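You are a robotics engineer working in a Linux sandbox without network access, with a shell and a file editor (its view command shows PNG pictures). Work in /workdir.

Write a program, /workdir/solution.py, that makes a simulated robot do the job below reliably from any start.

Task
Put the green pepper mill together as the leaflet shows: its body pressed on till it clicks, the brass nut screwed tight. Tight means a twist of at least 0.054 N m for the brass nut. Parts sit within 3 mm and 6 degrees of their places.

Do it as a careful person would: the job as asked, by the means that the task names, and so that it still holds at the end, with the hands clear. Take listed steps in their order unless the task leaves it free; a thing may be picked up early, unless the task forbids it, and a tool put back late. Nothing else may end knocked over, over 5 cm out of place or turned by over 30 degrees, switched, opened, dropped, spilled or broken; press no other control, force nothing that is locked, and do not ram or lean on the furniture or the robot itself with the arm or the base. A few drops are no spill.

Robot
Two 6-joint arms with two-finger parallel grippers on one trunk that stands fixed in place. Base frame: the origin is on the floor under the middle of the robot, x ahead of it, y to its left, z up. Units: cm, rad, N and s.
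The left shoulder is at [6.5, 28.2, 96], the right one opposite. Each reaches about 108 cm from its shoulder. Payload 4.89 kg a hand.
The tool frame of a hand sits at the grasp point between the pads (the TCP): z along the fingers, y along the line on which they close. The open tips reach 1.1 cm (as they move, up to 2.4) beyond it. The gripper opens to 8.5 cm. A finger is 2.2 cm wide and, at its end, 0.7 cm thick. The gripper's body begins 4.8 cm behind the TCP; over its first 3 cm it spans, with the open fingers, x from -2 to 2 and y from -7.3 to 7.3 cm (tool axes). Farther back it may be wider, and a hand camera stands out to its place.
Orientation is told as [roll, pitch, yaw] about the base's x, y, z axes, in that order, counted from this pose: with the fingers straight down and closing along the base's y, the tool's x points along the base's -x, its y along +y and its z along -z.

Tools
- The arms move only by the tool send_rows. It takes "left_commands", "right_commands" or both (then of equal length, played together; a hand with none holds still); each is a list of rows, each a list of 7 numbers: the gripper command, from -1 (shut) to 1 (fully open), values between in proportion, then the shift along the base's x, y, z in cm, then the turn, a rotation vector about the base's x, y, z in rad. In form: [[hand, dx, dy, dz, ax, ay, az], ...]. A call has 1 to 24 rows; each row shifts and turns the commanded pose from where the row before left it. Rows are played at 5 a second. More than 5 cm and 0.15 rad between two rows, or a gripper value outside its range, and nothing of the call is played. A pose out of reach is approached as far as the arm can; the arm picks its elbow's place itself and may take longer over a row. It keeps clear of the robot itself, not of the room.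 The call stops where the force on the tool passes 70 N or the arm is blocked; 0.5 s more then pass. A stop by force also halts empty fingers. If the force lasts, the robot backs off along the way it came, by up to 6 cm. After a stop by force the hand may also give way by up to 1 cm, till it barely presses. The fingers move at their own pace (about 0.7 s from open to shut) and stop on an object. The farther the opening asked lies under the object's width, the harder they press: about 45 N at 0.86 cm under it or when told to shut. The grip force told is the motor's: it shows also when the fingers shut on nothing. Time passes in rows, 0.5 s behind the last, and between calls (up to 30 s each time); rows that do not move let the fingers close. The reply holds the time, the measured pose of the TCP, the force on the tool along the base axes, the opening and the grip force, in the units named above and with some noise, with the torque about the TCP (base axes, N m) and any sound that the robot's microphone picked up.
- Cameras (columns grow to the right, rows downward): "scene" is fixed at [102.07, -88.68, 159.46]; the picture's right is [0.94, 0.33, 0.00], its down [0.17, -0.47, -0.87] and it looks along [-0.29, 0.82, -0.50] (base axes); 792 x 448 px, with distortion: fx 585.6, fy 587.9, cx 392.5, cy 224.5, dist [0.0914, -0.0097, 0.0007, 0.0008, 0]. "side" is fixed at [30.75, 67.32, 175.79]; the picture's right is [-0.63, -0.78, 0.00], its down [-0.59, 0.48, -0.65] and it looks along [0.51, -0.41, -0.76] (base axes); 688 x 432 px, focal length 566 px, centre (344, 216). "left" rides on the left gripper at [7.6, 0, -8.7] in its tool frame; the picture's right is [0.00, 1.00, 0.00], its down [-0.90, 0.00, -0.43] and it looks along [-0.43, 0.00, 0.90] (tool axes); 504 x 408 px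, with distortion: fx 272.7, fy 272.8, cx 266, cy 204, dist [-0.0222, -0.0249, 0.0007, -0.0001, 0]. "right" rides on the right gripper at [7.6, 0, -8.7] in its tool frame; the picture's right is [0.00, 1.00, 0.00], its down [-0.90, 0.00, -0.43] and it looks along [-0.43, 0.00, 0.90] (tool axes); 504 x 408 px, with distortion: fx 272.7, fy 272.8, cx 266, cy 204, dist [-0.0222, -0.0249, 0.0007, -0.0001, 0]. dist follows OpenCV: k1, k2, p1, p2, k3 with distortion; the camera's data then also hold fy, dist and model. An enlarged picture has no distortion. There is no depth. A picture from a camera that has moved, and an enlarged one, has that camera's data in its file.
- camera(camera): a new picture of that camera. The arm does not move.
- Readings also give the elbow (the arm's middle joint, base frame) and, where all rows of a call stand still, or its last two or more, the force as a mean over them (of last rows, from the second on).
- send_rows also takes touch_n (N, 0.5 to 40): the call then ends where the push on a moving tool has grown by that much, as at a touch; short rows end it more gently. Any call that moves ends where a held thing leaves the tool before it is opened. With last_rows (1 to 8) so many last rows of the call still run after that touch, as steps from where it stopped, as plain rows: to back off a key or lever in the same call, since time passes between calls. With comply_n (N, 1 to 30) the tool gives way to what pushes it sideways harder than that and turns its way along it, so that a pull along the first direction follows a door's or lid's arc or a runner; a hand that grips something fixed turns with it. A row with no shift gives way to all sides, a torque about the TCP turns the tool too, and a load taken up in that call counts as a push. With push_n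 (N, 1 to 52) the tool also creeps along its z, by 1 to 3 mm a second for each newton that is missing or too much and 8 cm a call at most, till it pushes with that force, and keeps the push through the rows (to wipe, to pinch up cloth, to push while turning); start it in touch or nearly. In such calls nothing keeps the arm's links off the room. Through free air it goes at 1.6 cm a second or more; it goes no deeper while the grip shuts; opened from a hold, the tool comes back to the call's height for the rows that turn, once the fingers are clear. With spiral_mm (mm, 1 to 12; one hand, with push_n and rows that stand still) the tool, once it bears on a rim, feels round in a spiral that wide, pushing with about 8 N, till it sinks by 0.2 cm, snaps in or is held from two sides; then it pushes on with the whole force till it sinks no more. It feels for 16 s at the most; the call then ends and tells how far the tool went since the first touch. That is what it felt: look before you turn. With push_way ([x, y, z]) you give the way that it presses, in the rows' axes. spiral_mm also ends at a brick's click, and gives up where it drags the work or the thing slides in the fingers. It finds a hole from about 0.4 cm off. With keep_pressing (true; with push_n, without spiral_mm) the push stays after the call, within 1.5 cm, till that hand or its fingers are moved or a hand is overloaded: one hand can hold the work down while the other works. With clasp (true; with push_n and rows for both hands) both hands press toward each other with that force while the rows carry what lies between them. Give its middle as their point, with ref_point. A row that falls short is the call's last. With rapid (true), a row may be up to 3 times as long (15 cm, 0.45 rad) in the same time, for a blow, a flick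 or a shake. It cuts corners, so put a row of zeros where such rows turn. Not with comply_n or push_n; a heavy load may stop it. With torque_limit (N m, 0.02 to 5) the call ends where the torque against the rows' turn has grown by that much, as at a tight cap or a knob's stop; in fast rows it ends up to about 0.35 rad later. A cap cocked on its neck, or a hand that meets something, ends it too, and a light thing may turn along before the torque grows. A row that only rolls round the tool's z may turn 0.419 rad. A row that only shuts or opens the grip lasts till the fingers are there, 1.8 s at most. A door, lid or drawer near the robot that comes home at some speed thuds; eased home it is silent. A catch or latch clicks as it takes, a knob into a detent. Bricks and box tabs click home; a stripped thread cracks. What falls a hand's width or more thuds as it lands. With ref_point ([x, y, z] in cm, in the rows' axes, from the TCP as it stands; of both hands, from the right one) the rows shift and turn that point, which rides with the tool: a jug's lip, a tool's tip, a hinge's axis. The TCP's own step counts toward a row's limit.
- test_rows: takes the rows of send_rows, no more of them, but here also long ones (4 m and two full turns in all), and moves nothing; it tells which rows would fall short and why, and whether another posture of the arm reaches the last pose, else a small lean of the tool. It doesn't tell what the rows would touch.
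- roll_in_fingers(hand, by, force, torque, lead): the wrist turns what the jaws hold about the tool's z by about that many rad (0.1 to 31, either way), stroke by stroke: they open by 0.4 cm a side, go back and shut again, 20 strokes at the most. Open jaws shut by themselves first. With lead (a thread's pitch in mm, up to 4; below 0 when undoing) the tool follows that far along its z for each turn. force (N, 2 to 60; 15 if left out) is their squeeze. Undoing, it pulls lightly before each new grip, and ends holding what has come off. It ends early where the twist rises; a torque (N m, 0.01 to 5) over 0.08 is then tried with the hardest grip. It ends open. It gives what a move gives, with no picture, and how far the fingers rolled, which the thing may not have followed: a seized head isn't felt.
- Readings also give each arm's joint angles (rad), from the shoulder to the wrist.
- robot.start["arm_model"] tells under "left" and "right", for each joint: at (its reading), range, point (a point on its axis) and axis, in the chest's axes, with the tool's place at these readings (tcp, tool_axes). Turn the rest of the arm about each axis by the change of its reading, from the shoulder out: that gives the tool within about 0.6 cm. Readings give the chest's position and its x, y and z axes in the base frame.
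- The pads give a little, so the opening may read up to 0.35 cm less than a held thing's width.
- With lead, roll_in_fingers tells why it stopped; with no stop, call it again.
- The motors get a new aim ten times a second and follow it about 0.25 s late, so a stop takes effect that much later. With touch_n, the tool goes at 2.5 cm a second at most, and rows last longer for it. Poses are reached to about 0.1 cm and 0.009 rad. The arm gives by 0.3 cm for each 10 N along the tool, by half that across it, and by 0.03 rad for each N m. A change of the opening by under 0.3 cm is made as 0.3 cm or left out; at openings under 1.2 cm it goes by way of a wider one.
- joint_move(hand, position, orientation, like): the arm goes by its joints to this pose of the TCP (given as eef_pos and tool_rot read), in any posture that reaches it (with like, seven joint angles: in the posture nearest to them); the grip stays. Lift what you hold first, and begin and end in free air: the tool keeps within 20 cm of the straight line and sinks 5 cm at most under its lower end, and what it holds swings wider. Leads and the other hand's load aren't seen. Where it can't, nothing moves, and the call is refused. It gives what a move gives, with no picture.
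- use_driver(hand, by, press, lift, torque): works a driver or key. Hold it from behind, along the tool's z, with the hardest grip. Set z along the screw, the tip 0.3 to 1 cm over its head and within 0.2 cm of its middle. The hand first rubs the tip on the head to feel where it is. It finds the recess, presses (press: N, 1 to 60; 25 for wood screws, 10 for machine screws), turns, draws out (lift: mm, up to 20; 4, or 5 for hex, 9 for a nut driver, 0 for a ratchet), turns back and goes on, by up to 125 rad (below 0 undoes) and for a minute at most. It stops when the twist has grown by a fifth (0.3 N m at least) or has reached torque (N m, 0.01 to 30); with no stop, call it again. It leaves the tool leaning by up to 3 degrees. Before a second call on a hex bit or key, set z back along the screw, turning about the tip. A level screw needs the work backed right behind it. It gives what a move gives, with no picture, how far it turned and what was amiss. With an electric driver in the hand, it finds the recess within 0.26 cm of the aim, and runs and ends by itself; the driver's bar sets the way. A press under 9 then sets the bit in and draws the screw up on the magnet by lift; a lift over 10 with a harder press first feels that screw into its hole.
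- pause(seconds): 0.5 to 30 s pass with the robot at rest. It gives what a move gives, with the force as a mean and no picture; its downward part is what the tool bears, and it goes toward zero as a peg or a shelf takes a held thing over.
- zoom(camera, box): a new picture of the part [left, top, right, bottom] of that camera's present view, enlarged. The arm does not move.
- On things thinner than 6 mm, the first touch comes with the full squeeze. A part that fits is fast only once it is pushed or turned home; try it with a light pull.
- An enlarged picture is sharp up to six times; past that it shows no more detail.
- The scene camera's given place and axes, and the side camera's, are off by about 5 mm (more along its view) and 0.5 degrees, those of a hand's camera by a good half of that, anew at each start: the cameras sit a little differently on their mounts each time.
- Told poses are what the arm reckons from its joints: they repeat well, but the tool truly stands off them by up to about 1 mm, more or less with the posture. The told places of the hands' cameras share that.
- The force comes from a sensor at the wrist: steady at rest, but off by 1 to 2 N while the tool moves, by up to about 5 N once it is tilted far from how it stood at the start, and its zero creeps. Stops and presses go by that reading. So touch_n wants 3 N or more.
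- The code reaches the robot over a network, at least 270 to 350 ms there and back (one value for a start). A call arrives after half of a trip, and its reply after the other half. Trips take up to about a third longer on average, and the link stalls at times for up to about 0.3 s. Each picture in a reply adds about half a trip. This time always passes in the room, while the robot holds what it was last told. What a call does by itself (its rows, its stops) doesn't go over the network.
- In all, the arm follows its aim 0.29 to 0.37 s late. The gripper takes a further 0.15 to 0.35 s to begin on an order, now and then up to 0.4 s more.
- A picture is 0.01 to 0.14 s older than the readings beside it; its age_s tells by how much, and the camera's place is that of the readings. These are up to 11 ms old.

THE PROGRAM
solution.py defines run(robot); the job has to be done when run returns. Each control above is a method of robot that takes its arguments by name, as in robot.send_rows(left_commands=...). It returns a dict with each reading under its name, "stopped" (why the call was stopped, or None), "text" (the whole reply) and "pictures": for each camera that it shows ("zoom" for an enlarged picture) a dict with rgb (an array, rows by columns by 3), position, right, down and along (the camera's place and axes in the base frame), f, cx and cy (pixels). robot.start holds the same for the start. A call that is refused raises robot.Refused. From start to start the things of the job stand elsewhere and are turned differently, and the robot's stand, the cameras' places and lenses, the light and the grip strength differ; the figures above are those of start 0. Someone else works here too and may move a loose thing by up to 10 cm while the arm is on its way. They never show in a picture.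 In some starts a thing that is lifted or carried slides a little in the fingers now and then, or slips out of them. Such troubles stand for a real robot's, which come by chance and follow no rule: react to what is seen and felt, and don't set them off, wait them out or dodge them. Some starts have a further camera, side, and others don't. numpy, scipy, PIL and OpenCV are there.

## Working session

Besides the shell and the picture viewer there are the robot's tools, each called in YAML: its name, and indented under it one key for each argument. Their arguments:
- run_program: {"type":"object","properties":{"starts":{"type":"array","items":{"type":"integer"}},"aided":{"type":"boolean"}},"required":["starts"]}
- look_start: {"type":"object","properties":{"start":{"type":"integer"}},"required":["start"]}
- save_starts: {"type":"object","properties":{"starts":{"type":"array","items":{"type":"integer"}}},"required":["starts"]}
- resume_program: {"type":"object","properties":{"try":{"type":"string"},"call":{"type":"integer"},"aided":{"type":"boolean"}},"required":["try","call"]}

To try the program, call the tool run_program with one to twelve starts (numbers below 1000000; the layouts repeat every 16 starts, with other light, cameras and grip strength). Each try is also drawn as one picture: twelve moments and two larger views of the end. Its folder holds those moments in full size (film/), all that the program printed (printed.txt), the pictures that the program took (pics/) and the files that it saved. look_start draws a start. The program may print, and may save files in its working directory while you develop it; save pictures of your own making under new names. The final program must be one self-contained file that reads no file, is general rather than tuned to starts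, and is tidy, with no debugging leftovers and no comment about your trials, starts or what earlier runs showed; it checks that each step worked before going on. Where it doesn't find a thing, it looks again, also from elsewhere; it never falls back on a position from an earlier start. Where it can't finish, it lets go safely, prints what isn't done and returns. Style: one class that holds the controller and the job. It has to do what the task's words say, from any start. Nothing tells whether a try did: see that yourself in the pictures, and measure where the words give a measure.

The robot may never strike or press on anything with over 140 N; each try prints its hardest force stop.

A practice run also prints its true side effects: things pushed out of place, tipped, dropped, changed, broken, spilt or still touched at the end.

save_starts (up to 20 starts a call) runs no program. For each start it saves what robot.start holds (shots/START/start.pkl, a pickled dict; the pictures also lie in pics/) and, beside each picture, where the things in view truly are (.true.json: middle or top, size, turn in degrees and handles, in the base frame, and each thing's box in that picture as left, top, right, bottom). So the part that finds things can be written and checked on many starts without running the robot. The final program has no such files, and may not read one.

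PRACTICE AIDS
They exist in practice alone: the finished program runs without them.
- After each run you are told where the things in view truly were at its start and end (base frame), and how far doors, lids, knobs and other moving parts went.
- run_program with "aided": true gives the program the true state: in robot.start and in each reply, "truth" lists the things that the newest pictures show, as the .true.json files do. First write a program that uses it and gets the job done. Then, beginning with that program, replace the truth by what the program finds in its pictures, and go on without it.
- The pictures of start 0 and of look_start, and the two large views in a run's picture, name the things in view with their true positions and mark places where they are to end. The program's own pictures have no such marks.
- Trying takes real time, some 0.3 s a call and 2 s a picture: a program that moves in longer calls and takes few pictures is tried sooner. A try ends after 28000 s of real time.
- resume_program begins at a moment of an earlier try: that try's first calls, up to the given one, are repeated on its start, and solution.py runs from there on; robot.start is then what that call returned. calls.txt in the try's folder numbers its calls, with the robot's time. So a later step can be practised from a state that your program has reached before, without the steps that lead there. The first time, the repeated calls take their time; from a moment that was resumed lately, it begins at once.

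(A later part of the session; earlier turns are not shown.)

```bash
cd /workdir && cat src/e_grasp.py src/f_job.py
```

```text
# ---------------------------------------------------------- parts and grasps

def first(items):
    return items[0]


def require(condition, trouble):
    if not condition:
        raise RuntimeError(trouble)


def middle(name, pose):
    return pose[:3, 3] + pose[:3, 2] * BANDS[name][-1][2] / 2


def solids_of(things):
    return [box(pose @ shift(z=RACK[2]), RACK + [0.15, 0.15, 0]) if name == "rack" else cylinder(pose, *band)
            for name, pose in things.items() for band in BANDS[name]]


def outline_of(things):
    """Points on the outsides of things."""
    angles = np.linspace(0, 2 * np.pi, 6, endpoint=False)
    return np.concatenate([mapped(pose, np.array([(radius * np.cos(a), radius * np.sin(a), z) for a in angles
                                                  for radius, bottom, top in BANDS[name]
                                                  for z in np.linspace(bottom, top, 2 + int((top - bottom) / 4))]))
                           for name, pose in things.items()])


def grounded(name, pose, level):
    """A pose raised or lowered until the part's lowest point is at this level."""
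    lowest = min(pose[2, 3] + z * pose[2, 2] - radius * length(pose[2, :2]) for radius, z, _ in PROFILE[name])
    return shift(z=level - lowest) @ pose


def propped_poses(name, pose, level):
    """Poses near a resting one that a part may have if it has landed on something."""
    centre = shift(*middle(name, pose))
    tilts = [] if is_lying(pose) else [turn(np.array([np.cos(a), np.sin(a), 0]), 0.5) for a in AZIMUTHS[::4]]
    return [grounded(name, pose, level + 2 * RACK[2]),
            *(grounded(name, centre @ tilt @ inverted(centre) @ pose, level) for tilt in (np.eye(4), *tilts))]


def spheres_of(name, pose):
    """Rows of x, y, z and radius that roughly cover a part."""
    rows = []
    for radius, bottom, top in BANDS[name]:
        inset = min(0.6 * radius, (top - bottom) / 2)
        heights = np.linspace(bottom + inset, top - inset, 1 + int((top - bottom) / 2))
        rows += [(*(pose[:3, 3] + z * pose[:3, 2]), 0.3 + 1.1 * radius) for z in heights]
    return np.array(rows)


def without(things, *names):
    return {name: pose for name, pose in things.items() if name not in names}


def apart_from(things, name, pose):
    """The things that a part at this pose has to stay out of: the shaft may stand in its rack."""
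    return without(things, name, "rack") if name == "shaft" and not is_lying(pose) else without(things, name)


TILTS = (0, 20, 40, -20, 10, 30, 52, -40)


def grasp(name, tilt, height, depth, across=0.0):
    """The tool in a part's frame: the pads reach depth past the part's axis at this height."""
    return shift(z=height) @ pointing(tilt, 0) @ shift(-across, 0, depth - finger_reach(WIDTH[name]))


def corner_grasp(name, tilt, height):
    """A grasp with the pads' lowest corner at this height."""
    across = PAD_HALF_WIDTH * np.clip(tilt / 28, -1, 1)
    return grasp(name, tilt, height + (PAD_HALF_WIDTH - abs(across)) * abs(np.sin(np.radians(tilt))), 0, across)


def shallow_grasp(name, tilt, height, beyond):
    """A grasp for a lying part: the pads' tips cross its axis at this height, and reach only so far beyond it."""
    return grasp(name, tilt, height, 0, min(beyond / np.cos(np.radians(tilt)) - PAD_HALF_WIDTH, 0.8))


@functools.lru_cache(None)
def grasps(name):
    """The ways to hold a part for putting it on, the best first."""
    if name == "shaft":
        return [*(grasp(name, tilt, 7.0, 1.25) for tilt in (40, 50, 62)),
                *(shallow_grasp(name, tilt, 6.5, 0.6) for tilt in (50, 62))]
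    if name == "body":
        return [*(grasp(name, tilt, 6.3, 1.65) for tilt in (50, 60, 72)),
                *(grasp(name, tilt, 7.6, 1.4) for tilt in (42, 60, 80))]
    if name == "spring":
        return [*(corner_grasp(name, tilt, 0.7) for tilt in (42, 50)), shallow_grasp(name, 50, 1.3, 0.5)]
    if name == "top":
        return [grasp(name, tilt, 2.5, 1.6) for tilt in TILTS]
    height = {"foot": 1.72, "ring": 1.0, "guide": 1.63, "nut": 0.35}[name]
    return [corner_grasp(name, tilt, height) for tilt in ((42, 50) if name == "ring" else TILTS)]


@functools.lru_cache(None)
def all_grasps(name):
    """Those, and further ways that only serve to move a part or to turn it over."""
    if name == "foot":
        return grasps(name)
    if name == "guide":
        ways = ((33, 0), (-33, 0), (15, 0), (-15, 0), (103, 0), (-103, 0), (118, -0.3), (-131, 0.3))
        return grasps(name) + [grasp(name, tilt, FLANGE, 0.7, across) for tilt, across in ways]
    if name == "shaft":
        more = [grasp(name, 90, height, 0.9 - 0.052 * height) for height in (4.5, 7, 10, 12.5)]
        inverse = [grasp(name, 90, 10.5, 0.5), *(shallow_grasp(name, 55, height, 0.45) for height in (7.5, 11))]
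    elif name == "body":
        more = [grasp(name, tilt, height, 1.2) for tilt in (72, 90, 108, 120) for height in (5.2, 7.4)]
        more += [grasp(name, tilt, height, 1.4) for tilt in (65, 90, 115) for height in (1.6, 10.0)]
        inverse = [grasp(name, tilt, 5.4, 1.3) for tilt in (45, 65, 90)]
    else:
        inverse = [grasp(name, tilt, HEIGHT[name] / 2, min(RADIUS[name] - spare, 1.3))
                   for tilt, spare in ((90, 0.2), (79, 0.38), (101, 0.38))]
        inverse += [grasp(name, tilt, 2.2, 1.2) if name == "top" else corner_grasp(name, tilt, 0.4) for tilt in TILTS]
        inverse += [shallow_grasp(name, tilt, HEIGHT[name] / 2, RADIUS[name] - 0.2) for tilt in (40, 62)]
        more = inverse + [grasp(name, 90, HEIGHT[name] / 2, RADIUS[name] - spare) @ turn("z", roll) @ shift(aside)
                          for roll in (-np.pi / 2, np.pi / 2) for spare, aside in ((0.3, 0), (0.4, 0.7), (0.4, -0.7))
                          if name in LOOK_ALIKE]
    return grasps(name) + more + [shift(z=HEIGHT[name]) @ turn("y", np.pi) @ hold for hold in inverse]


def width_in(name, hold):
    """How wide a part is between the pads, which may also hold it from end to end."""
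    if abs(hold[2, 1]) > 0.9:
        return HEIGHT[name]
    pad = mapped(hold, np.array([(x, 0, z) for x in (-PAD_HALF_WIDTH, PAD_HALF_WIDTH) for z in (0, 2.4)]))[:, 2]
    return next((width for bottom, top, width in BULGES.get(name, ()) if pad.min() < top and pad.max() > bottom),
                WIDTH[name])


def contact(name, held):
    """The frame, in the tool's, where the pads touch a held part; its z lies along the part."""
    return shift(z=finger_reach(WIDTH[name]) - 0.8) @ turn("y", np.arctan2(held[0, 2], held[2, 2]))


def rise_at_mill(name):
    """How far above its seat a part is clear of the mill."""
    return (HEIGHT["foot"] if name == "shaft" else SHAFT_TIP) + 2.5 - SEAT[name]


def straight(start, end, step):
    """Poses along a straight way, at most step apart."""
    way, rotation = end[:3, 3] - start[:3, 3], rotation_between(start, end)
    shares = np.linspace(0, 1, 2 + int(max(length(way) / step, length(rotation) / 0.1)))
    poses = turn(unit(rotation), shares * length(rotation)) @ start
    poses[:, :3, 3] = start[:3, 3] + shares[:, None] * way
    return poses


def level_ways(start, goal):
    """Ways between two poses that run level, at various heights, and turn and change height at various places."""
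    line, lowest = straight(start, goal, 1.0), min(start[2, 3], goal[2, 3])
    across = unit(np.cross(UP, (goal - start)[:3, 3]))
    for share, climb, aside in itertools.product((0, 0.25, 0.5, 0.75, 1), (0, 4, 9, 16), (0, 6, -6, 12, -12)):
        between = shift(*aside * across) @ line[int(share * (len(line) - 1))]
        before, after = (max(end[2, 3], lowest + climb) for end in (start, goal))
        corners = [start, *(shift(z=height - pose[2, 3]) @ pose for pose, height in
                            ((start, before), (between, before), (between, after), (goal, after))), goal]
        yield np.concatenate([[start], *(straight(a, b, CARRY_STEP)[1:] for a, b in zip(corners, corners[1:])
                                         if not np.allclose(a, b))])


def barrier(gap):
    """Grows steeply as a gap closes; RISKY is reached at about half a centimetre."""
    return np.maximum(gap - 0.3, 0.01) ** -2.0


def nearest_gap(points, radii, centres, sizes):
    """The least gap between two sets of spheres, for each of the leading entries."""
    products = points @ np.swapaxes(centres, -1, -2)
    squares = dot(points, points)[..., None] + dot(centres, centres)[..., None, :] - 2 * products
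    return (np.sqrt(np.maximum(squares, 0)) - radii[:, None] - sizes).min((-1, -2))


def arm_spheres(hand, joints, opening, load=()):
    """Centres and radii of the spheres over an arm, its hand and its load, in that order."""
    tools, centres, radii = arm_at(SIDE[hand], joints)
    carried = np.vstack([hand_spheres(opening), *load])
    return np.concatenate([centres, mapped(tools, carried[:, :3])], -2), np.append(radii, carried[:, 3])


def detours(hand, ends):
    """Postures that may serve on the way between two others."""
    side = SIDE[hand]
    start, goal = arm_at(side, ends)[0]
    inward = unit((SHOULDER * [1, side, 1] - goal[:3, 3]) * [1, 1, 0])
    steps = ((0, 5, 0), (0, 12, 0), (0, 22, 0), (0, 0, 8), (8, 8, 0), (8, 18, 0), (18, 22, 0), (20, 8, 0))
    near = joints_for(side, np.array([shift(*(back * inward + up * UP)) @ end @ shift(z=-out)
                                      for end in (start, goal) for back, up, out in steps]))
    mixed = np.hstack([near[:, :3], np.roll(near[:, 3:], len(steps), 0)])
    return np.vstack([joints_for(side, np.array([HOME[hand], shift(18, -16 * side, 2) @ HOME[hand]])), near, mixed])


RISKY, MOST_DARING = 25.0, 3.0
STANDING, LYING, UPSIDE_DOWN, SEATED = 0, 90, 180, None
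FREE_STEP, CARRY_STEP = 3.5, 1.5
AZIMUTHS = np.radians(np.arange(0, 360, 15))
HOME = {hand: shift(36, 30 * side, 122) @ DOWNWARD for hand, side in SIDE.items()}
SURVEY = ((56, 8, 5, 0), (66, 14, 15, -45), (62, 8, -10, -115), (60, -2, 15, 40), (70, 8, 28, 0))
SURVEY_HEIGHT, STANDARD_COUNTER = 121.5, 90.0
SURE = dict(dict.fromkeys(SEAT, 0.62), shaft=0.45, spring=0.5, mill=0.4)
LOOK_ALIKE = ("ring", "spring", "nut")
KEPT, SLID, SWUNG = ((0.01, 0.03, 0.01, 0.003, 0.003, 0.003), (0.03, 0.03, 0.35, 0.003, 0.005, 0.003),
                     (0.35, 0.04, 0.35, 0.02, 0.15, 0.02))
NUDGES = ((0, 0), (0, 0), (0.1, 0), (-0.1, 0), (0, 0.1), (0, -0.1))
TWISTS = tuple((0, 0, np.radians(angle)) for angle in (0, 22, 45, -22, 10, -35))
PRESS_OPENING, PRESS_RISE, MILL_LIFT = 3.3, 8.0, 3.4
PITCH, NUT_TRAVEL, NUT_RISE = 0.7, 0.5, 4.0
SQUARE_PLAY, GRIP_GIVE = 0.22, 1.15
SPRING_SLIDE = 1.9
ATTEMPTS = 5
SEARCH_ORDER = ("shaft", "body", "top", "foot", "guide", "ring", "nut", "spring")


class MillAssembler:
    """Controls both arms and builds the mill. A step that fails raises RuntimeError and is tried anew."""

    def __init__(self, robot):
        self.robot, self.reading = robot, robot.start
        self.asked = dict.fromkeys(SIDE, FULL_OPENING)
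        self.bias = dict.fromkeys(SIDE, np.zeros(3))
        self.camera_error = dict.fromkeys(SIDE, np.eye(4))
        self.height_error = dict.fromkeys(SIDE, 0.0)
        self.mount = {hand: inverted(camera_pose(robot.start["pictures"][hand])) @ self.tool(hand) for hand in SIDE}
        self.counter_tones = {}
        self.level, self.edge, self.free_counter = STANDARD_COUNTER, None, None
        self.counter, self.furniture = [], []
        self.things, self.built, self.unseen = {}, [], []
        self.planned_risk, self.daring = 0.0, 1.0
        self.held, self.imprint = {}, None
        self.approaches = {key: [] for key in itertools.product(SIDE, SEAT)}

    # ------------------------------------------------------------ planning

    def slack(self):
        """How much wider than a part the fingers open."""
        return SLACK / self.daring ** 0.5

    def risk(self, hand, joints, opening, things, snug=None, load=(), other=None):
        """How close postures come to anything. With snug, the hand may near the counter and those things closely."""
        risks = barrier(joint_room(joints))
        reachable = risks < 4 * RISKY
        points, radii = arm_spheres(hand, joints[reachable], opening, load)
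        groups = [(self.counter, 1 if snug is None else 4), (self.furniture, 1)]
        groups += [(solids_of({name: pose}), 4 if name in (snug or ()) else 1) for name, pose in things.items()]
        total = barrier(2 + nearest_gap(points[:, BULKY], radii[BULKY], points[:, LOWER_ARM], radii[LOWER_ARM]))
        for solids, weight in groups:
            if solids:
                gaps = np.min([distance(points, solid) - radii for solid in solids], 0)
                gaps[:, ARM.stop:] *= max(weight, self.daring)
                total += barrier(gaps.min(1))
        if load:
            total += np.clip(self.edge + 3 - points[:, -len(load[0]):, 0].mean(1), 0, 2)
        if other is not None:
            total += barrier(nearest_gap(points, radii, *other))
        risks[reachable] += total
        return np.where(reachable, risks, barrier(0.0))

    def visit_risk(self, hand, name, places, holds, rise, things, snug=()):
        """The risk of taking up or setting down a part, for each of its places or of the tool's poses on it."""
        tools, width = places @ holds, width_in(name, holds.reshape(-1, 4, 4)[0])
        backed = np.array([shift(z=-way) for way in (0, BACK_OFF / 2, BACK_OFF)])
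        raised = np.array([shift(z=way) for way in np.linspace(0, rise, 2 + int(rise / 7))])
        risks = np.zeros(len(tools))
        for poses, opening in ((tools[:, None] @ backed, width + self.slack()), (raised @ tools[:, None], width)):
            alive = risks < RISKY
            joints = joints_for(SIDE[hand], poses[alive])
            jumps = abs(np.diff(joints, axis=1)).max((1, 2), initial=0) > 1.5
            found = self.risk(hand, joints, opening, without(things, name), snug).max(1) + RISKY * jumps
            risks[alive] = np.maximum(risks[alive], found)
        return risks

    def travel(self, hand, tools):
        """How far an arm has to move to each of these tool poses."""
        return length((joints_for(SIDE[hand], tools) - joints_for(SIDE[hand], self.tool(hand))) * JOINT_LEVER)

    def best_pickup(self, hand, name, hold, things):
        """(risk, tool in the part's frame) for the best way round to take a part with this grasp."""
        holds = turn("z", AZIMUTHS[::6] if name == "shaft" else AZIMUTHS) @ hold
        tools = things[name] @ holds
        sight = np.linspace(self.eye(hand, tools), things[name][:3, 3] + 0.3 * UP, 20)
        hidden = np.any([distance(sight, solid).min(0) < 0 for solid in solids_of(without(things, name))], 0)
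        stretched = np.minimum(barrier(joint_room(joints_for(SIDE[hand], shift(z=10) @ tools))), 3.0)
        tried = sum(tools[:, :3, 2] @ way > 0.9 for way in self.approaches[hand, name])
        rise, snug = (rise_at_mill(name), self.built) if self.is_on_mill(name, things[name]) else (4.0, ())
        risks = self.visit_risk(hand, name, things[name], holds, rise, things, snug)
        risks += 2.0 * hidden + stretched + 1.5 * tried
        return risks.min(), holds[risks.argmin()]

    def best_placing(self, hand, name, hold, goal, things, on_mill):
        """(risk, part's pose) for the best way round to set down a part at a goal."""
        poses = goal @ turn("z", AZIMUTHS)
        if not on_mill:
            outline = mapped(poses, outline_of({name: np.eye(4)}))
            gaps = [distance(outline, solid) for solid in solids_of(apart_from(things, name, goal)) + self.furniture]
            risks = barrier(np.min([*gaps, outline[..., 0] - self.edge], axis=(0, 2)))
            risks += self.visit_risk(hand, name, shift(z=0.3) @ poses, hold, 4.0, things)
        else:
            stack = list(SEAT)[:list(SEAT).index(name)]
            risks = self.visit_risk(hand, name, shift(z=0.3) @ poses, hold, rise_at_mill(name), things, stack)
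            if name == "top":
                risks = ndimage.maximum_filter1d(risks, 7, mode="wrap")
        if hand in self.held:
            risks += 0.004 * self.travel(hand, poses @ hold)
        return risks.min(), poses[risks.argmin()]

    def best_way(self, name, things, goal, on_mill=True):
        """(risk, hand, tool in the part's frame) for the best way to bring a part to a goal in one go."""
        best = (RISKY, None, None)
        for rank, hold in enumerate(grasps(name)):
            for hand in SIDE:
                if 0.4 * rank < best[0]:
                    risk, turned = self.best_pickup(hand, name, hold, things)
                    risk += 0.4 * rank
                    if risk < best[0]:
                        risk += self.best_placing(hand, name, turned, goal, things, on_mill)[0]
                        best = min(best, (risk, hand, turned), key=first)
        return best

    def best_press(self, site, things):
        """(risk, hand, its pose) for pressing on the body's rim at a site."""
        best, others = (RISKY, None, None), without(things, "foot", "shaft", "ring", "spring", "body")
        for tilt, hand in itertools.product((0, 15, 28), SIDE):
            poses = site @ shift(z=SEAT["body"]) @ turn("z", AZIMUTHS) @ corner_grasp("body", tilt, HEIGHT["body"])
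            joints = joints_for(SIDE[hand], np.array([poses, shift(z=PRESS_RISE) @ poses]))
            risks = self.risk(hand, joints, PRESS_OPENING, others).max(0) + 0.08 * tilt
            risks += 0.004 * self.travel(hand, poses)
            best = min(best, (risks.min(), hand, poses[risks.argmin()]), key=first)
        return best

    def best_pair(self, site, things):
        """(risk, turning hand, its pose, the other hand's pose) for tightening the nut at a site."""
        best = (RISKY, None, None, None)
        over = site @ shift(z=SEAT["nut"]) @ turn("z", AZIMUTHS) @ grasps("nut")[0]
        for hand in SIDE:
            joints = joints_for(SIDE[hand], over)
            postures = np.array([joints, joints_for(SIDE[hand], shift(z=NUT_RISE) @ over)])
            turning = np.median(self.risk(hand, postures, WIDTH["nut"] + SLACK, without(things, "nut"), SEAT).max(0))
            points, radii = arm_spheres(hand, joints[::3], WIDTH["nut"] + SLACK)
            swept = points[:, :BULKY.stop].reshape(-1, 3), np.tile(radii[:BULKY.stop], len(points))
            for tilt in (85, 75) if turning < best[0] else ():
                holds = site @ shift(z=SEAT["top"]) @ turn("z", AZIMUTHS) @ grasp("top", tilt, 2.2, 0.9)
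                poses = holds[:, None] @ np.array([shift(z=-way) for way in (0, BACK_OFF)])
                risks = self.risk(OTHER[hand], joints_for(-SIDE[hand], poses), FULL_OPENING - 1, without(things, "top"),
                                  SEAT, other=swept).max(1) + turning + 0.03 * (85 - tilt)
                best = min(best, (risks.min(), hand, over[abs(joints[:, 5]).argmin()], holds[risks.argmin()]),
                           key=first)
        return best

    def free_spots(self, name, things, count):
        """Points on the bare counter with room for a part, the roomiest and handiest first."""
        grid = level_grid(MAP_X, MAP_Y, self.level)
        others = solids_of(without(things, name)) + self.furniture
        room = np.min([self.free_counter - 1, *(distance(grid + UP, solid) for solid in others)], 0)
        scores = np.minimum(room, 8) - 0.15 * np.hypot(np.maximum(grid[..., 0] - 68, 0) * 2, grid[..., 1])
        scores[room < RADIUS[name] + 1.2] = -np.inf
        spots = []
        while len(spots) < count and np.isfinite(scores.max()):
            spots.append(grid[np.unravel_index(scores.argmax(), scores.shape)])
            scores[length(grid - spots[-1]) < 5] = -np.inf
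        return spots

    def resting_places(self, name, things, posture):
        """Poses for a part on free spots: standing, lying in various directions, or upside down."""
        poses = [rest for rest in rests(name) if abs(lean(rest) - posture) < 25][:1]
        return [shift(*spot) @ turn("z", yaw) @ pose for spot in self.free_spots(name, things, 6) for pose in poses
                for yaw in (AZIMUTHS[::3] if posture == LYING else [0.0])]

    def pickups(self, name, things):
        """(risk, tool in the part's frame, hand) for every way to take a part up, the safest first."""
        ways = [(*self.best_pickup(hand, name, hold, things), hand) for hold in all_grasps(name) for hand in SIDE]
        return sorted(((risk + 4 * (width_in(name, hold) != WIDTH[name]), hold, hand) for risk, hold, hand in ways),
                      key=first)

    def moves(self, name, things, posture):
        """(risk, hand, tool in the part's frame, goal) for each place a part can be moved to, the safest first."""
        pickups, moves = self.pickups(name, things), []
        for goal in self.resting_places(name, things, posture):
            best = (RISKY, None, None, goal)
            for risk, hold, hand in pickups:
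                if risk + 2 < best[0]:
                    placing = self.best_placing(hand, name, hold, goal, things, False)[0]
                    best = min(best, (risk + placing, hand, hold, goal), key=first)
            moves.append(best)
        return sorted((move for move in moves if move[1]), key=first)

    def onward_risk(self, name, things, postures):
        """The risk of setting a part down in each of these postures in turn."""
        if not postures:
            return 0.0
        if postures[0] is SEATED:
            return self.best_way(name, things, things["foot"] @ shift(z=SEAT[name]))[0]
        return min((risk / 2 + self.onward_risk(name, {**things, name: goal}, postures[1:])
                    for risk, _, _, goal in self.moves(name, things, postures[0])[:3]), default=RISKY)

    def site_risk(self, site):
        """The summed risk of finishing the mill with its foot at this pose."""
        things, total = {**self.things, **self.group("foot", site)}, 0.0
        for name in (name for name in ORDER if name not in self.built):
            goal = site @ shift(z=SEAT[name])
            risk = self.best_way(name, things, goal)[0]
            if risk >= RISKY:
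                risk = 6 + min(self.best_placing(hand, name, grasps(name)[0], goal, things, True)[0] for hand in SIDE)
            things[name], total = goal, total + risk
            if name == "body":
                total += self.best_press(site, things)[0]
        return total + 2 * self.best_pair(site, things)[0]

    def best_shift(self, name, handle):
        """(risk, hand, tool over the site, new site) for carrying the mill by its handle to where it frees a part."""
        best, loose = (np.inf, None, None, None), without(self.things, *self.built)
        holds = np.concatenate([shift(z=SEAT[handle]) @ turn("z", AZIMUTHS) @ hold for hold in grasps(handle)])
        for site in (shift(*spot) for spot in self.free_spots("foot", loose, 24)):
            way = shift(z=MILL_LIFT) @ straight(self.site(), site, 2.0)
            gap = min(distance(mapped(way, outline_of({"foot": np.eye(4)})), solid).min() for solid in solids_of(loose))
            if gap < 0.6 or len(way) < 3 or self.pickups(name, {**loose, **self.group("foot", site)})[0][0] > RISKY / 2:
                continue
            onward = self.site_risk(site) + 0.3 * len(way)
            for hand in SIDE:
                risks = np.max([self.visit_risk(hand, handle, stop, holds, 0.5, {**loose, **self.group("foot", stop)},
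                                                self.built) for stop in (self.site(), *way, site)], 0)
                if risks.min() < RISKY:
                    best = min(best, (risks.min() + onward, hand, holds[risks.argmin()], site), key=first)
        return best
```

```bash
cd /workdir && cat src/g_move.py; cat dev/opt.py dev/addon.py
```

```text
    def travel_risk(self, hand, joints):
        """The risk of postures for an arm as it is now, with its load, and with the other arm where it is."""
        other, (name, held) = OTHER[hand], self.held.get(hand, (None, None))
        return self.risk(hand, joints, self.opening(hand), without(self.things, name),
                         load=[spheres_of(name, held)] if name else (),
                         other=arm_spheres(other, joints_for(SIDE[other], self.tool(other)), self.opening(other)))

    def route(self, hand, goal):
        """Postures between which straight joint moves bring the tool to a pose without touching anything."""
        ends = joints_for(SIDE[hand], np.array([self.tool(hand), goal]))
        risks = self.travel_risk(hand, ends)
        require(risks[1] < 8 * RISKY, f"the {hand} arm can't go there")
        limit = max(4.0, 1.05 * risks.max())
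        path = self.cheapest_path(hand, np.vstack([ends, detours(hand, ends)]), limit)
        if path is None:
            ways = np.array([self.way_out(hand, end) for end in ends])
            path = self.cheapest_path(hand, np.vstack([ends, *ways, detours(hand, ways[:, -1])]), 2 * limit)
        require(path is not None, f"there is no free way for the {hand} arm")
        return path

    def way_out(self, hand, joints):
        """Postures that lead from a cramped one, step by step, to where there is more room."""
        random, way = np.random.default_rng(0), [joints]
        for _ in range(12):
            trials = way[-1] + 3 * unit(random.normal(size=(120, 6))) / JOINT_LEVER
            way.append(trials[self.travel_risk(hand, trials).argmin()])
        return way[1:]

    def cheapest_path(self, hand, nodes, limit):
        """The best way from the first posture to the second, by way of the others, within a limit of risk; or None."""
        nodes = nodes[self.travel_risk(hand, nodes) <= limit]
        spans = length((nodes[:, None] - nodes) * JOINT_LEVER)
        costs, known = spans + 12.0, set()
        while True:
            totals, before = dijkstra(costs, indices=0, return_predecessors=True)
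            if np.isinf(totals[1]):
                return None
            path = [1]
            while path[0]:
                path.insert(0, before[path[0]])
            fresh = set(zip(path, path[1:])) - known
            if not fresh:
                return nodes[path]
            for a, b in fresh:
                risks = self.travel_risk(hand, np.linspace(nodes[a], nodes[b], 3 + int(spans[a, b] / 1.2)))
                costs[a, b] = 12 + spans[a, b] * (1 + 1.5 * risks.mean()) if risks.max() <= limit else np.inf
            known |= fresh

    # -------------------------------------------------------------- moving

    def act(self, control, **arguments):
        """Use a control of the robot, keep its readings, and notice when a part has left the fingers."""
        self.reading = reply = getattr(self.robot, control)(**arguments)
        require("blocked" not in str(reply["stopped"]), "an arm was blocked")
        if self.held and ("left the tool" in str(reply["stopped"]) or any(map(self.feels_empty, self.held))):
            self.reading = self.robot.pause(seconds=1.0)
        for hand, (name, held) in list(self.held.items()):
            if self.feels_empty(hand):
                del self.held[hand]
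                self.things.pop(name, None)
                if self.is_on_mill(name, self.tool(hand) @ held):
                    self.things[name] = self.seat(name)
                raise RuntimeError(f"the {name} slipped out of the fingers")
        return reply

    def feels_empty(self, hand):
        return self.reading[hand + "_grip_force"] < 4 or self.opening(hand) < 0.4 * WIDTH[self.held[hand][0]]

    def tool(self, hand):
        pose = shift(*(self.reading[hand + "_eef_pos"] + self.bias[hand]))
        pose[:3, :3] = Rotation.from_euler("xyz", self.reading[hand + "_tool_rot"]).as_matrix()
        return pose @ DOWNWARD

    def opening(self, hand):
        return round(float(self.reading[hand + "_opening"]), 1)

    def send(self, hand, steps, **limits):
        """Play steps (shift and turn) with the grip as it is; tells whether they ran to their end."""
        rows = [[2 * self.asked[hand] / FULL_OPENING - 1, *map(float, step)] for step in steps]
        return not any(self.act("send_rows", **{hand + "_commands": rows[k:k + 24]}, **limits)["stopped"]
                       for k in range(0, len(rows), 24))

    def follow(self, hand, poses, **limits):
        steps = np.hstack([np.diff(poses[:, :3, 3], axis=0), rotation_between(poses[:-1], poses[1:])])
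        return self.send(hand, steps, **limits)

    def slide(self, hand, goal, step=1.5, **limits):
        """Move the tool straight to a pose; tells whether it got there."""
        return self.follow(hand, straight(self.tool(hand), goal, step), **limits)

    def go(self, hand, goal):
        """Move the tool to a pose, round whatever is in the way."""
        postures, step = self.route(hand, goal), CARRY_STEP if hand in self.held else FREE_STEP
        for start, end in zip(postures, postures[1:]):
            for count in itertools.count(2):
                poses = arm_at(SIDE[hand], np.linspace(start, end, count))[0]
                if (length(np.diff(poses[:, :3, 3], axis=0)).max() < step
                        and length(rotation_between(poses[:-1], poses[1:])).max() < 0.13):
                    break
            require(self.follow(hand, poses), f"the {hand} arm was stopped on its way")

    def carry(self, hand, goal):
        """Bring the held part to a pose: slowly, low, well inside the counter's edge and not over other parts."""
        name, held = self.held[hand]
        best, tool = (np.inf, None), goal @ inverted(held)
        others = np.array([middle(*item)[:2] for item in without(self.things, name, *self.built[1:]).items()])
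        for poses in level_ways(self.tool(hand), tool):
            joints = joints_for(SIDE[hand], poses)
            risks = self.travel_risk(hand, joints)
            if risks.max() <= max(4.0, 1.05 * risks[[0, -1]].max()) < 8 * RISKY and abs(np.diff(joints.T)).max() < 0.4:
                places = (poses @ held)[:, :3, 3]
                crowding = np.exp(-(length(places[:, None, :2] - others) / (RADIUS[name] + 2)) ** 2).sum(1)
                harm = (places[:, 2] - self.level) * (1 + 10 / np.maximum(places[:, 0] - self.edge, 2) + 4 * crowding)
                best = min(best, ((harm + 25 * risks).sum(), poses), key=first)
        if best[1] is None:
            self.go(hand, tool)
        else:
            require(self.follow(hand, best[1]), f"the {hand} arm was stopped on its way")

    def set_opening(self, hand, width):
        if abs(width - self.asked[hand]) > 0.01:
            self.asked[hand] = min(width, FULL_OPENING)
            self.send(hand, np.zeros((1, 6)))

    def park(self, hand):
        if length(self.tool(hand)[:3, 3] - HOME[hand][:3, 3]) > 3:
            self.go(hand, HOME[hand])
# opt.py "dict(...)" [RUN N]: dev build with options, resuming from runs/RUN/stateN.pkl
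import sys,subprocess,pickle,base64,glob,json,numpy as np
subprocess.run(['/workdir/build.sh','dev']); o=eval(sys.argv[1])
if len(sys.argv)>2:
    r,n=sys.argv[2],int(sys.argv[3]); S=pickle.load(open(f'/workdir/runs/{r}/state{n}.pkl','rb'))
    ns=sorted(int(f.split('state')[1][:-4]) for f in glob.glob(f'/workdir/runs/{r}/state*.pkl'))
    pics={h:json.load(open(f'/workdir/runs/{r}/pics/000_{h}.json')) for h in('left','right')}
    o.update(skip=o.get('skip',S.get('steps',ns.index(n)+1)),n=n,state=base64.b64encode(pickle.dumps((S,pics))).decode())
    if 'more' in o: o['last']=o['skip']+o['more']
s=open('/workdir/solution.py').read(); open('/workdir/solution.py','w').write(s.replace('#OPT','OPT='+repr(o)))

# ---- development add-on
import pickle, time, traceback, sys, base64
OPT={}
#OPT
np.set_printoptions(precision=2, suppress=True, linewidth=200)
TRUE_NAME={'mill foot':'foot','mill shaft':'shaft','grinding ring':'ring','mill spring':'spring','green mill body':'body','shaft guide':'guide','green mill top':'top','brass nut':'nut','shaft rack':'rack'}
LOG=[]; TRUTH={}; FITS=[]
DBG=open('dbg.txt','w')
def P(*a): print(*a,file=DBG,flush=True)
_print=print
def print(*a,**k):
    _print(*a,**k)
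    if sys.exc_info()[0] not in (None,RuntimeError): _print(traceback.format_exc()[-900:],file=DBG,flush=True); _print('BUG')
    if not k: _print(*a,file=DBG,flush=True)
_fit=fit
def fit(shape,pose,views,spread,pivot=None,hiders=()):
    out=_fit(shape,pose,views,spread,pivot,hiders)
    FITS.append(out[1])
    v=views[-1]
    if 'idx' in v:
        pts=shown_edges(shape,out[0],v,hiders)[0]; c,r,_=project(v,pts)
        e=LOG[v['idx']]
        if out[1]>=e.get('support',-1)-.0: e['support']=out[1]; e['edge']=np.c_[c,r].astype(np.float32)
    return out
_fc=fit_coils
def fit_coils(*a):
    out=_fc(*a); FITS.append(out[1]); return out
class Spy:
    def __init__(s,robot): s._r=robot; s.start=robot.start; s.Refused=robot.Refused; s.n=0
    def __getattr__(s,k):
        f=getattr(s._r,k)
        def g(**a):
            r=f(**a); s.n+=1
            tr=r.get('truth')
            if tr:
                for t in (tr['things'] if isinstance(tr,dict) else tr):
                    if t['name'] in TRUE_NAME: TRUTH[TRUE_NAME[t['name']]]=dict(t,n=s.n)
            if k=='roll_in_fingers': P('      rolled',r['text'].split('fingers rolled:')[-1][:24].replace('\n',' '),r[a['hand']+'_eef_pos'])
            if 'heard' in r['text']: P('      heard',r['text'].split('heard')[1][:60].split('\n')[0])
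            if r.get('stopped') and 'as much as was asked' not in r['stopped']: P('      stopped',k,r['stopped'][:150])
            return r
        return g
class Dev(MillAssembler):
    tag=''
    def T(s): return f"[{s.robot.n}|{s.reading['t']:.0f}]"
    def err(s,name,pose=None):
        t=TRUTH.get(name)
        if not t: return ''
        pose=s.things.get(name) if pose is None else pose
        if pose is None: return f"true {t['centre']}"
        return f"err{middle(name,pose)-t['centre']} lean {lean(pose):.0f}/{t.get('tilt')}"+('' if t['n']==s.robot.n else ' (old)')
    def look(s,hand,things=None,margin=.8):
        v=super().look(hand,things,margin); v['idx']=len(LOG)
        LOG.append(dict({k:v[k] for k in ('f','cx','cy','told','pose','tool','opening','counter tones')},jpg=cv2.imencode('.png',v['rgb'])[1],hand=hand,n=s.robot.n,tag=traceback.extract_stack()[-2].name.replace('picture_of_',''),truth=dict(TRUTH),things=dict(s.things),held=dict(s.held),built=list(s.built)))
        return v
    def identify(s,hand,name,views):
        del FITS[:]; n=len(LOG); ok=super().identify(hand,name,views)
        P(s.T(),'identify',name,ok,f'#{n}+{len(LOG)-n}',np.sort(FITS)[::-1][:3],s.err(name)); return ok
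    def examine_propped(s,hand,name,poses,views):
        t=time.time(); r=super().examine_propped(hand,name,poses,views); P('    PROPPED',name,f'#{len(LOG)-1} {r[0]:.2f}',middle(name,r[1]),s.err(name,r[1]),f'{time.time()-t:.0f}s'); return r
    def track(s,hand,name,views,reach):
        del FITS[:]
        if getattr(s,'blind',0) and name in LOOK_ALIKE:
            c=shift(*middle(name,s.things[name])); F=c@turn('z' if is_lying(s.things[name]) else 'x',np.pi)@inverted(c); s.things[name]=F@s.things[name]
            r=super().track(hand,name,views,reach)
            c=shift(*middle(name,s.things[name])); F=c@turn('z' if is_lying(s.things[name]) else 'x',np.pi)@inverted(c); s.things[name]=F@s.things[name]
            P('    blind track',r,np.array(FITS)); return r
        try: return super().track(hand,name,views,reach)
        finally: P('    track',name,f'#{len(LOG)-1}',np.array(FITS),s.err(name))
    def check_hold(s,hand):
        del FITS[:]; b=s.held[hand][1]; r=super().check_hold(hand); n,a=s.held[hand]
        P('    hold',f'#{len(LOG)-1}',np.array(FITS),'SLID' if length(middle(n,a)-middle(n,b))>.06 or length(rotation_between(a,b))>.02 else '',middle(n,a)-middle(n,b),f'{np.degrees(length(rotation_between(a,b))):.1f}',s.err(n,s.tool(hand)@a)); return r
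    def pick(s,hand,name,hold):
        t=s.things[name]@hold
        P(s.T(),'pick',name,hand,f'tilt {180-lean(hold):.0f} world {180-lean(t):.0f}',t[:3,3]); super().pick(hand,name,hold); P('    opening',s.reading[hand+'_opening'],s.reading[hand+'_grip_force'])
    def lower(s,hand,goal,careful):
        r=super().lower(hand,goal,careful); P('  ',s.T(),f'lowered, short {r:.2f}',s.reading[hand+'_wrist_force'],goal[:3,3]); return r
    def feel_for_hole(s,hand,goal):
        n=s.robot.n; r=super().feel_for_hole(hand,goal); n==s.robot.n or P('  ',s.T(),f'felt, short {r:.2f}',s.reading[hand+'_wrist_force']); return r
    def twist(s,hand,a):
        r=super().twist(hand,a); P('    twist',a,s.reading[hand+'_torque']); return r
    def find_hold(s,hand):
        del FITS[:]; b=s.held[hand][1]; r=super().find_hold(hand); n,a=s.held[hand]
        P('    FINDHOLD',f'#{len(LOG)-2}',np.array(FITS),middle(n,a)-middle(n,b),f'{np.degrees(length(rotation_between(a,b))):.1f}',s.err(n,s.tool(hand)@a)); return r
    def find_nut(s,hand,over,h):
        del FITS[:]; super().find_nut(hand,over,h); P('    nut',np.array(FITS),s.things['nut'][:3,3]-s.things['foot'][:3,3],s.err('nut'))
    def place_foot(s):
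        super().place_foot(); P('    site',s.things['foot'][:3,3],f'risk {s.planned_risk:.1f} edge {s.edge}')
    def put_on(s,hand):
        name=s.held[hand][0]; drop=OPT.get('drop',{}).pop(name,None)
        if drop:
            spot=s.free_spots(name,s.things,1)[0]; held=s.held[hand][1]; best=None
            for az in AZIMUTHS:
              for az2 in AZIMUTHS[::2]:
                pose=turn('z',az)@turn('y',np.radians(drop[0]))@turn('z',az2); pose=shift(*spot+drop[1]*UP-middle(name,pose))@pose
                t=pose@inverted(held); j=joints_for(SIDE[hand],t[None]); c=s.travel_risk(hand,j)[0]+.003*length((j[0]-joints_for(SIDE[hand],s.tool(hand)))*JOINT_LEVER)
                if best is None or c<best[0]: best=(c,t)
            s.go(hand,best[1]); del s.held[hand]; s.things.pop(name); s.set_opening(hand,WIDTH[name]+2.5); s.act('pause',seconds=2)
            raise RuntimeError('TEST DROP')
        return super().put_on(hand)
    def best_way(s,name,things,goal,on_mill=True):
        if OPT.get('ends') and things is s.things and name in LOOK_ALIKE and is_lying(things[name]) and traceback.extract_stack()[-2].name=='add':
            OPT['ends']=False; P('ENDS TEST',name)
            pk=s.pickups; s.pickups=lambda n,t:[w for w in pk(n,t) if abs(w[1][2,1])>.9]
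            mv=s.moves(name,things,90); del s.pickups
            P('   ',[round(m[0],1) for m in mv[:5]])
            if mv: _,h,hold,g=mv[0]; s.pick(h,name,hold); s.put_down(h,g)
        return super().best_way(name,things,goal,on_mill)
    def add(s,name):
        if name in OPT.get('flip',()):
            OPT['flip'].remove(name); c=shift(*middle(name,s.things[name])); s.things[name]=c@turn('x',np.pi)@inverted(c)@s.things[name]; s.blind=True
            try:
                for _ in range(4):
                    if lean(s.things[name])>10: s.make_way(name)
            finally: s.blind=False
            P('FLIPPED',s.err(name)); s.things.pop(name); raise RuntimeError('TEST FLIP')
        return super().add(name)
    def locate_mill(s,hand,near):
        super().locate_mill(hand,near); o=OPT.get('offset',{}).get(s.held.get(hand,[0])[0])
        if o is not None: s.things['foot']=shift(*o)@s.things['foot']
    def sees_mill(s,hand):
        for h in (hand,):
            del FITS[:]; r=super().sees_mill(h); P('    SEES','own' if h==hand else 'idle',s.held[hand][0],r,f'#{len(LOG)-1}',np.array(FITS),f'vis {s.visibility(h,s.tool(h),s.mill()):.2f}')
            if r: ok=True
        return 'ok' in locals()
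    def follow(s,hand,poses,**k):
        s.path=poses; return super().follow(hand,poses,**k)
    def carry(s,hand,goal):
        n=s.robot.n; s.went=False; a=s.tool(hand); super().carry(hand,goal); P('    carry','FALLBACK' if s.went else '',len(s.path),'rows; from',a[:3,3],'z',s.path[::4,2,3].round()-90)
    def go(s,hand,goal):
        s.went=True; return super().go(hand,goal)
    def act(s,control,**a):
        held=dict(s.held)
        try: return super().act(control,**a)
        except RuntimeError as e:
            if 'slipped' in str(e):
                for h,(n,p) in held.items(): P('    SLIP',n,(s.tool(h)@p)[:3,3],f'lean {lean(s.tool(h)@p):.0f} edge {s.edge}',s.reading[h+'_opening'],s.reading[h+'_grip_force'])
            raise
    def is_seated(s,hand,name):
        del FITS[:]; r=super().is_seated(hand,name); P('  ',s.T(),'seated',name,r,f'#{len(LOG)-1}',np.array(FITS),s.err(name)); return r
    def attempt(s,step,*a):
        s.steps=getattr(s,'steps',0)+1
        if s.steps<=OPT.get('skip',0) or s.steps in OPT.get('omit',()): return
        if s.steps>OPT.get('last',99): raise KeyboardInterrupt
        P(s.T(),'==',step.__name__,*a); r=super().attempt(step,*a)
        pickle.dump({k:v for k,v in s.__dict__.items() if k not in('robot','reading','imprint')},open(f'state{s.robot.n}.pkl','wb')); return r
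def run(robot):
    spy=Spy(robot)
    if 'state' in OPT:
        state,pics=pickle.loads(base64.b64decode(OPT['state'])); spy.start=dict(robot.start,pictures={h:dict(p,rgb=np.zeros((408,504,3))) for h,p in pics.items()})
    elif 'left' not in robot.start['pictures']:
        rs={h:spy.camera(camera=h) for h in SIDE}; spy.start=dict(spy.pause(seconds=.5),pictures={h:rs[h]['pictures'][h] for h in SIDE})
    job=Dev(spy)
    if 'known' in OPT or 'built' in OPT: job.asked={h:job.opening(h) for h in SIDE}
    if 'drops' in OPT: OPT['drop']=OPT['drops'][int(robot.start['pictures']['left']['rgb'].sum())%len(OPT['drops'])]; P('DROPS',OPT['drop'])
    if 'state' in OPT: job.__dict__.update(state); job.steps=0; spy.n=OPT['n']
    if 'built' in OPT: job.built=list(OPT['built'])
    for k,(x,y) in OPT.get('known',{}).items(): job.things[k]=shift(x,y,90)
    if 'onmill' in OPT: job.things[OPT['onmill']]=job.seat(OPT['onmill']); job.clear_hands(); job.take_stock('right')
    try: job.assemble()
    except KeyboardInterrupt: pass
    except Exception: P(traceback.format_exc()); _print('CRASH')
    finally: pickle.dump(LOG,open('log.pkl','wb'))
```

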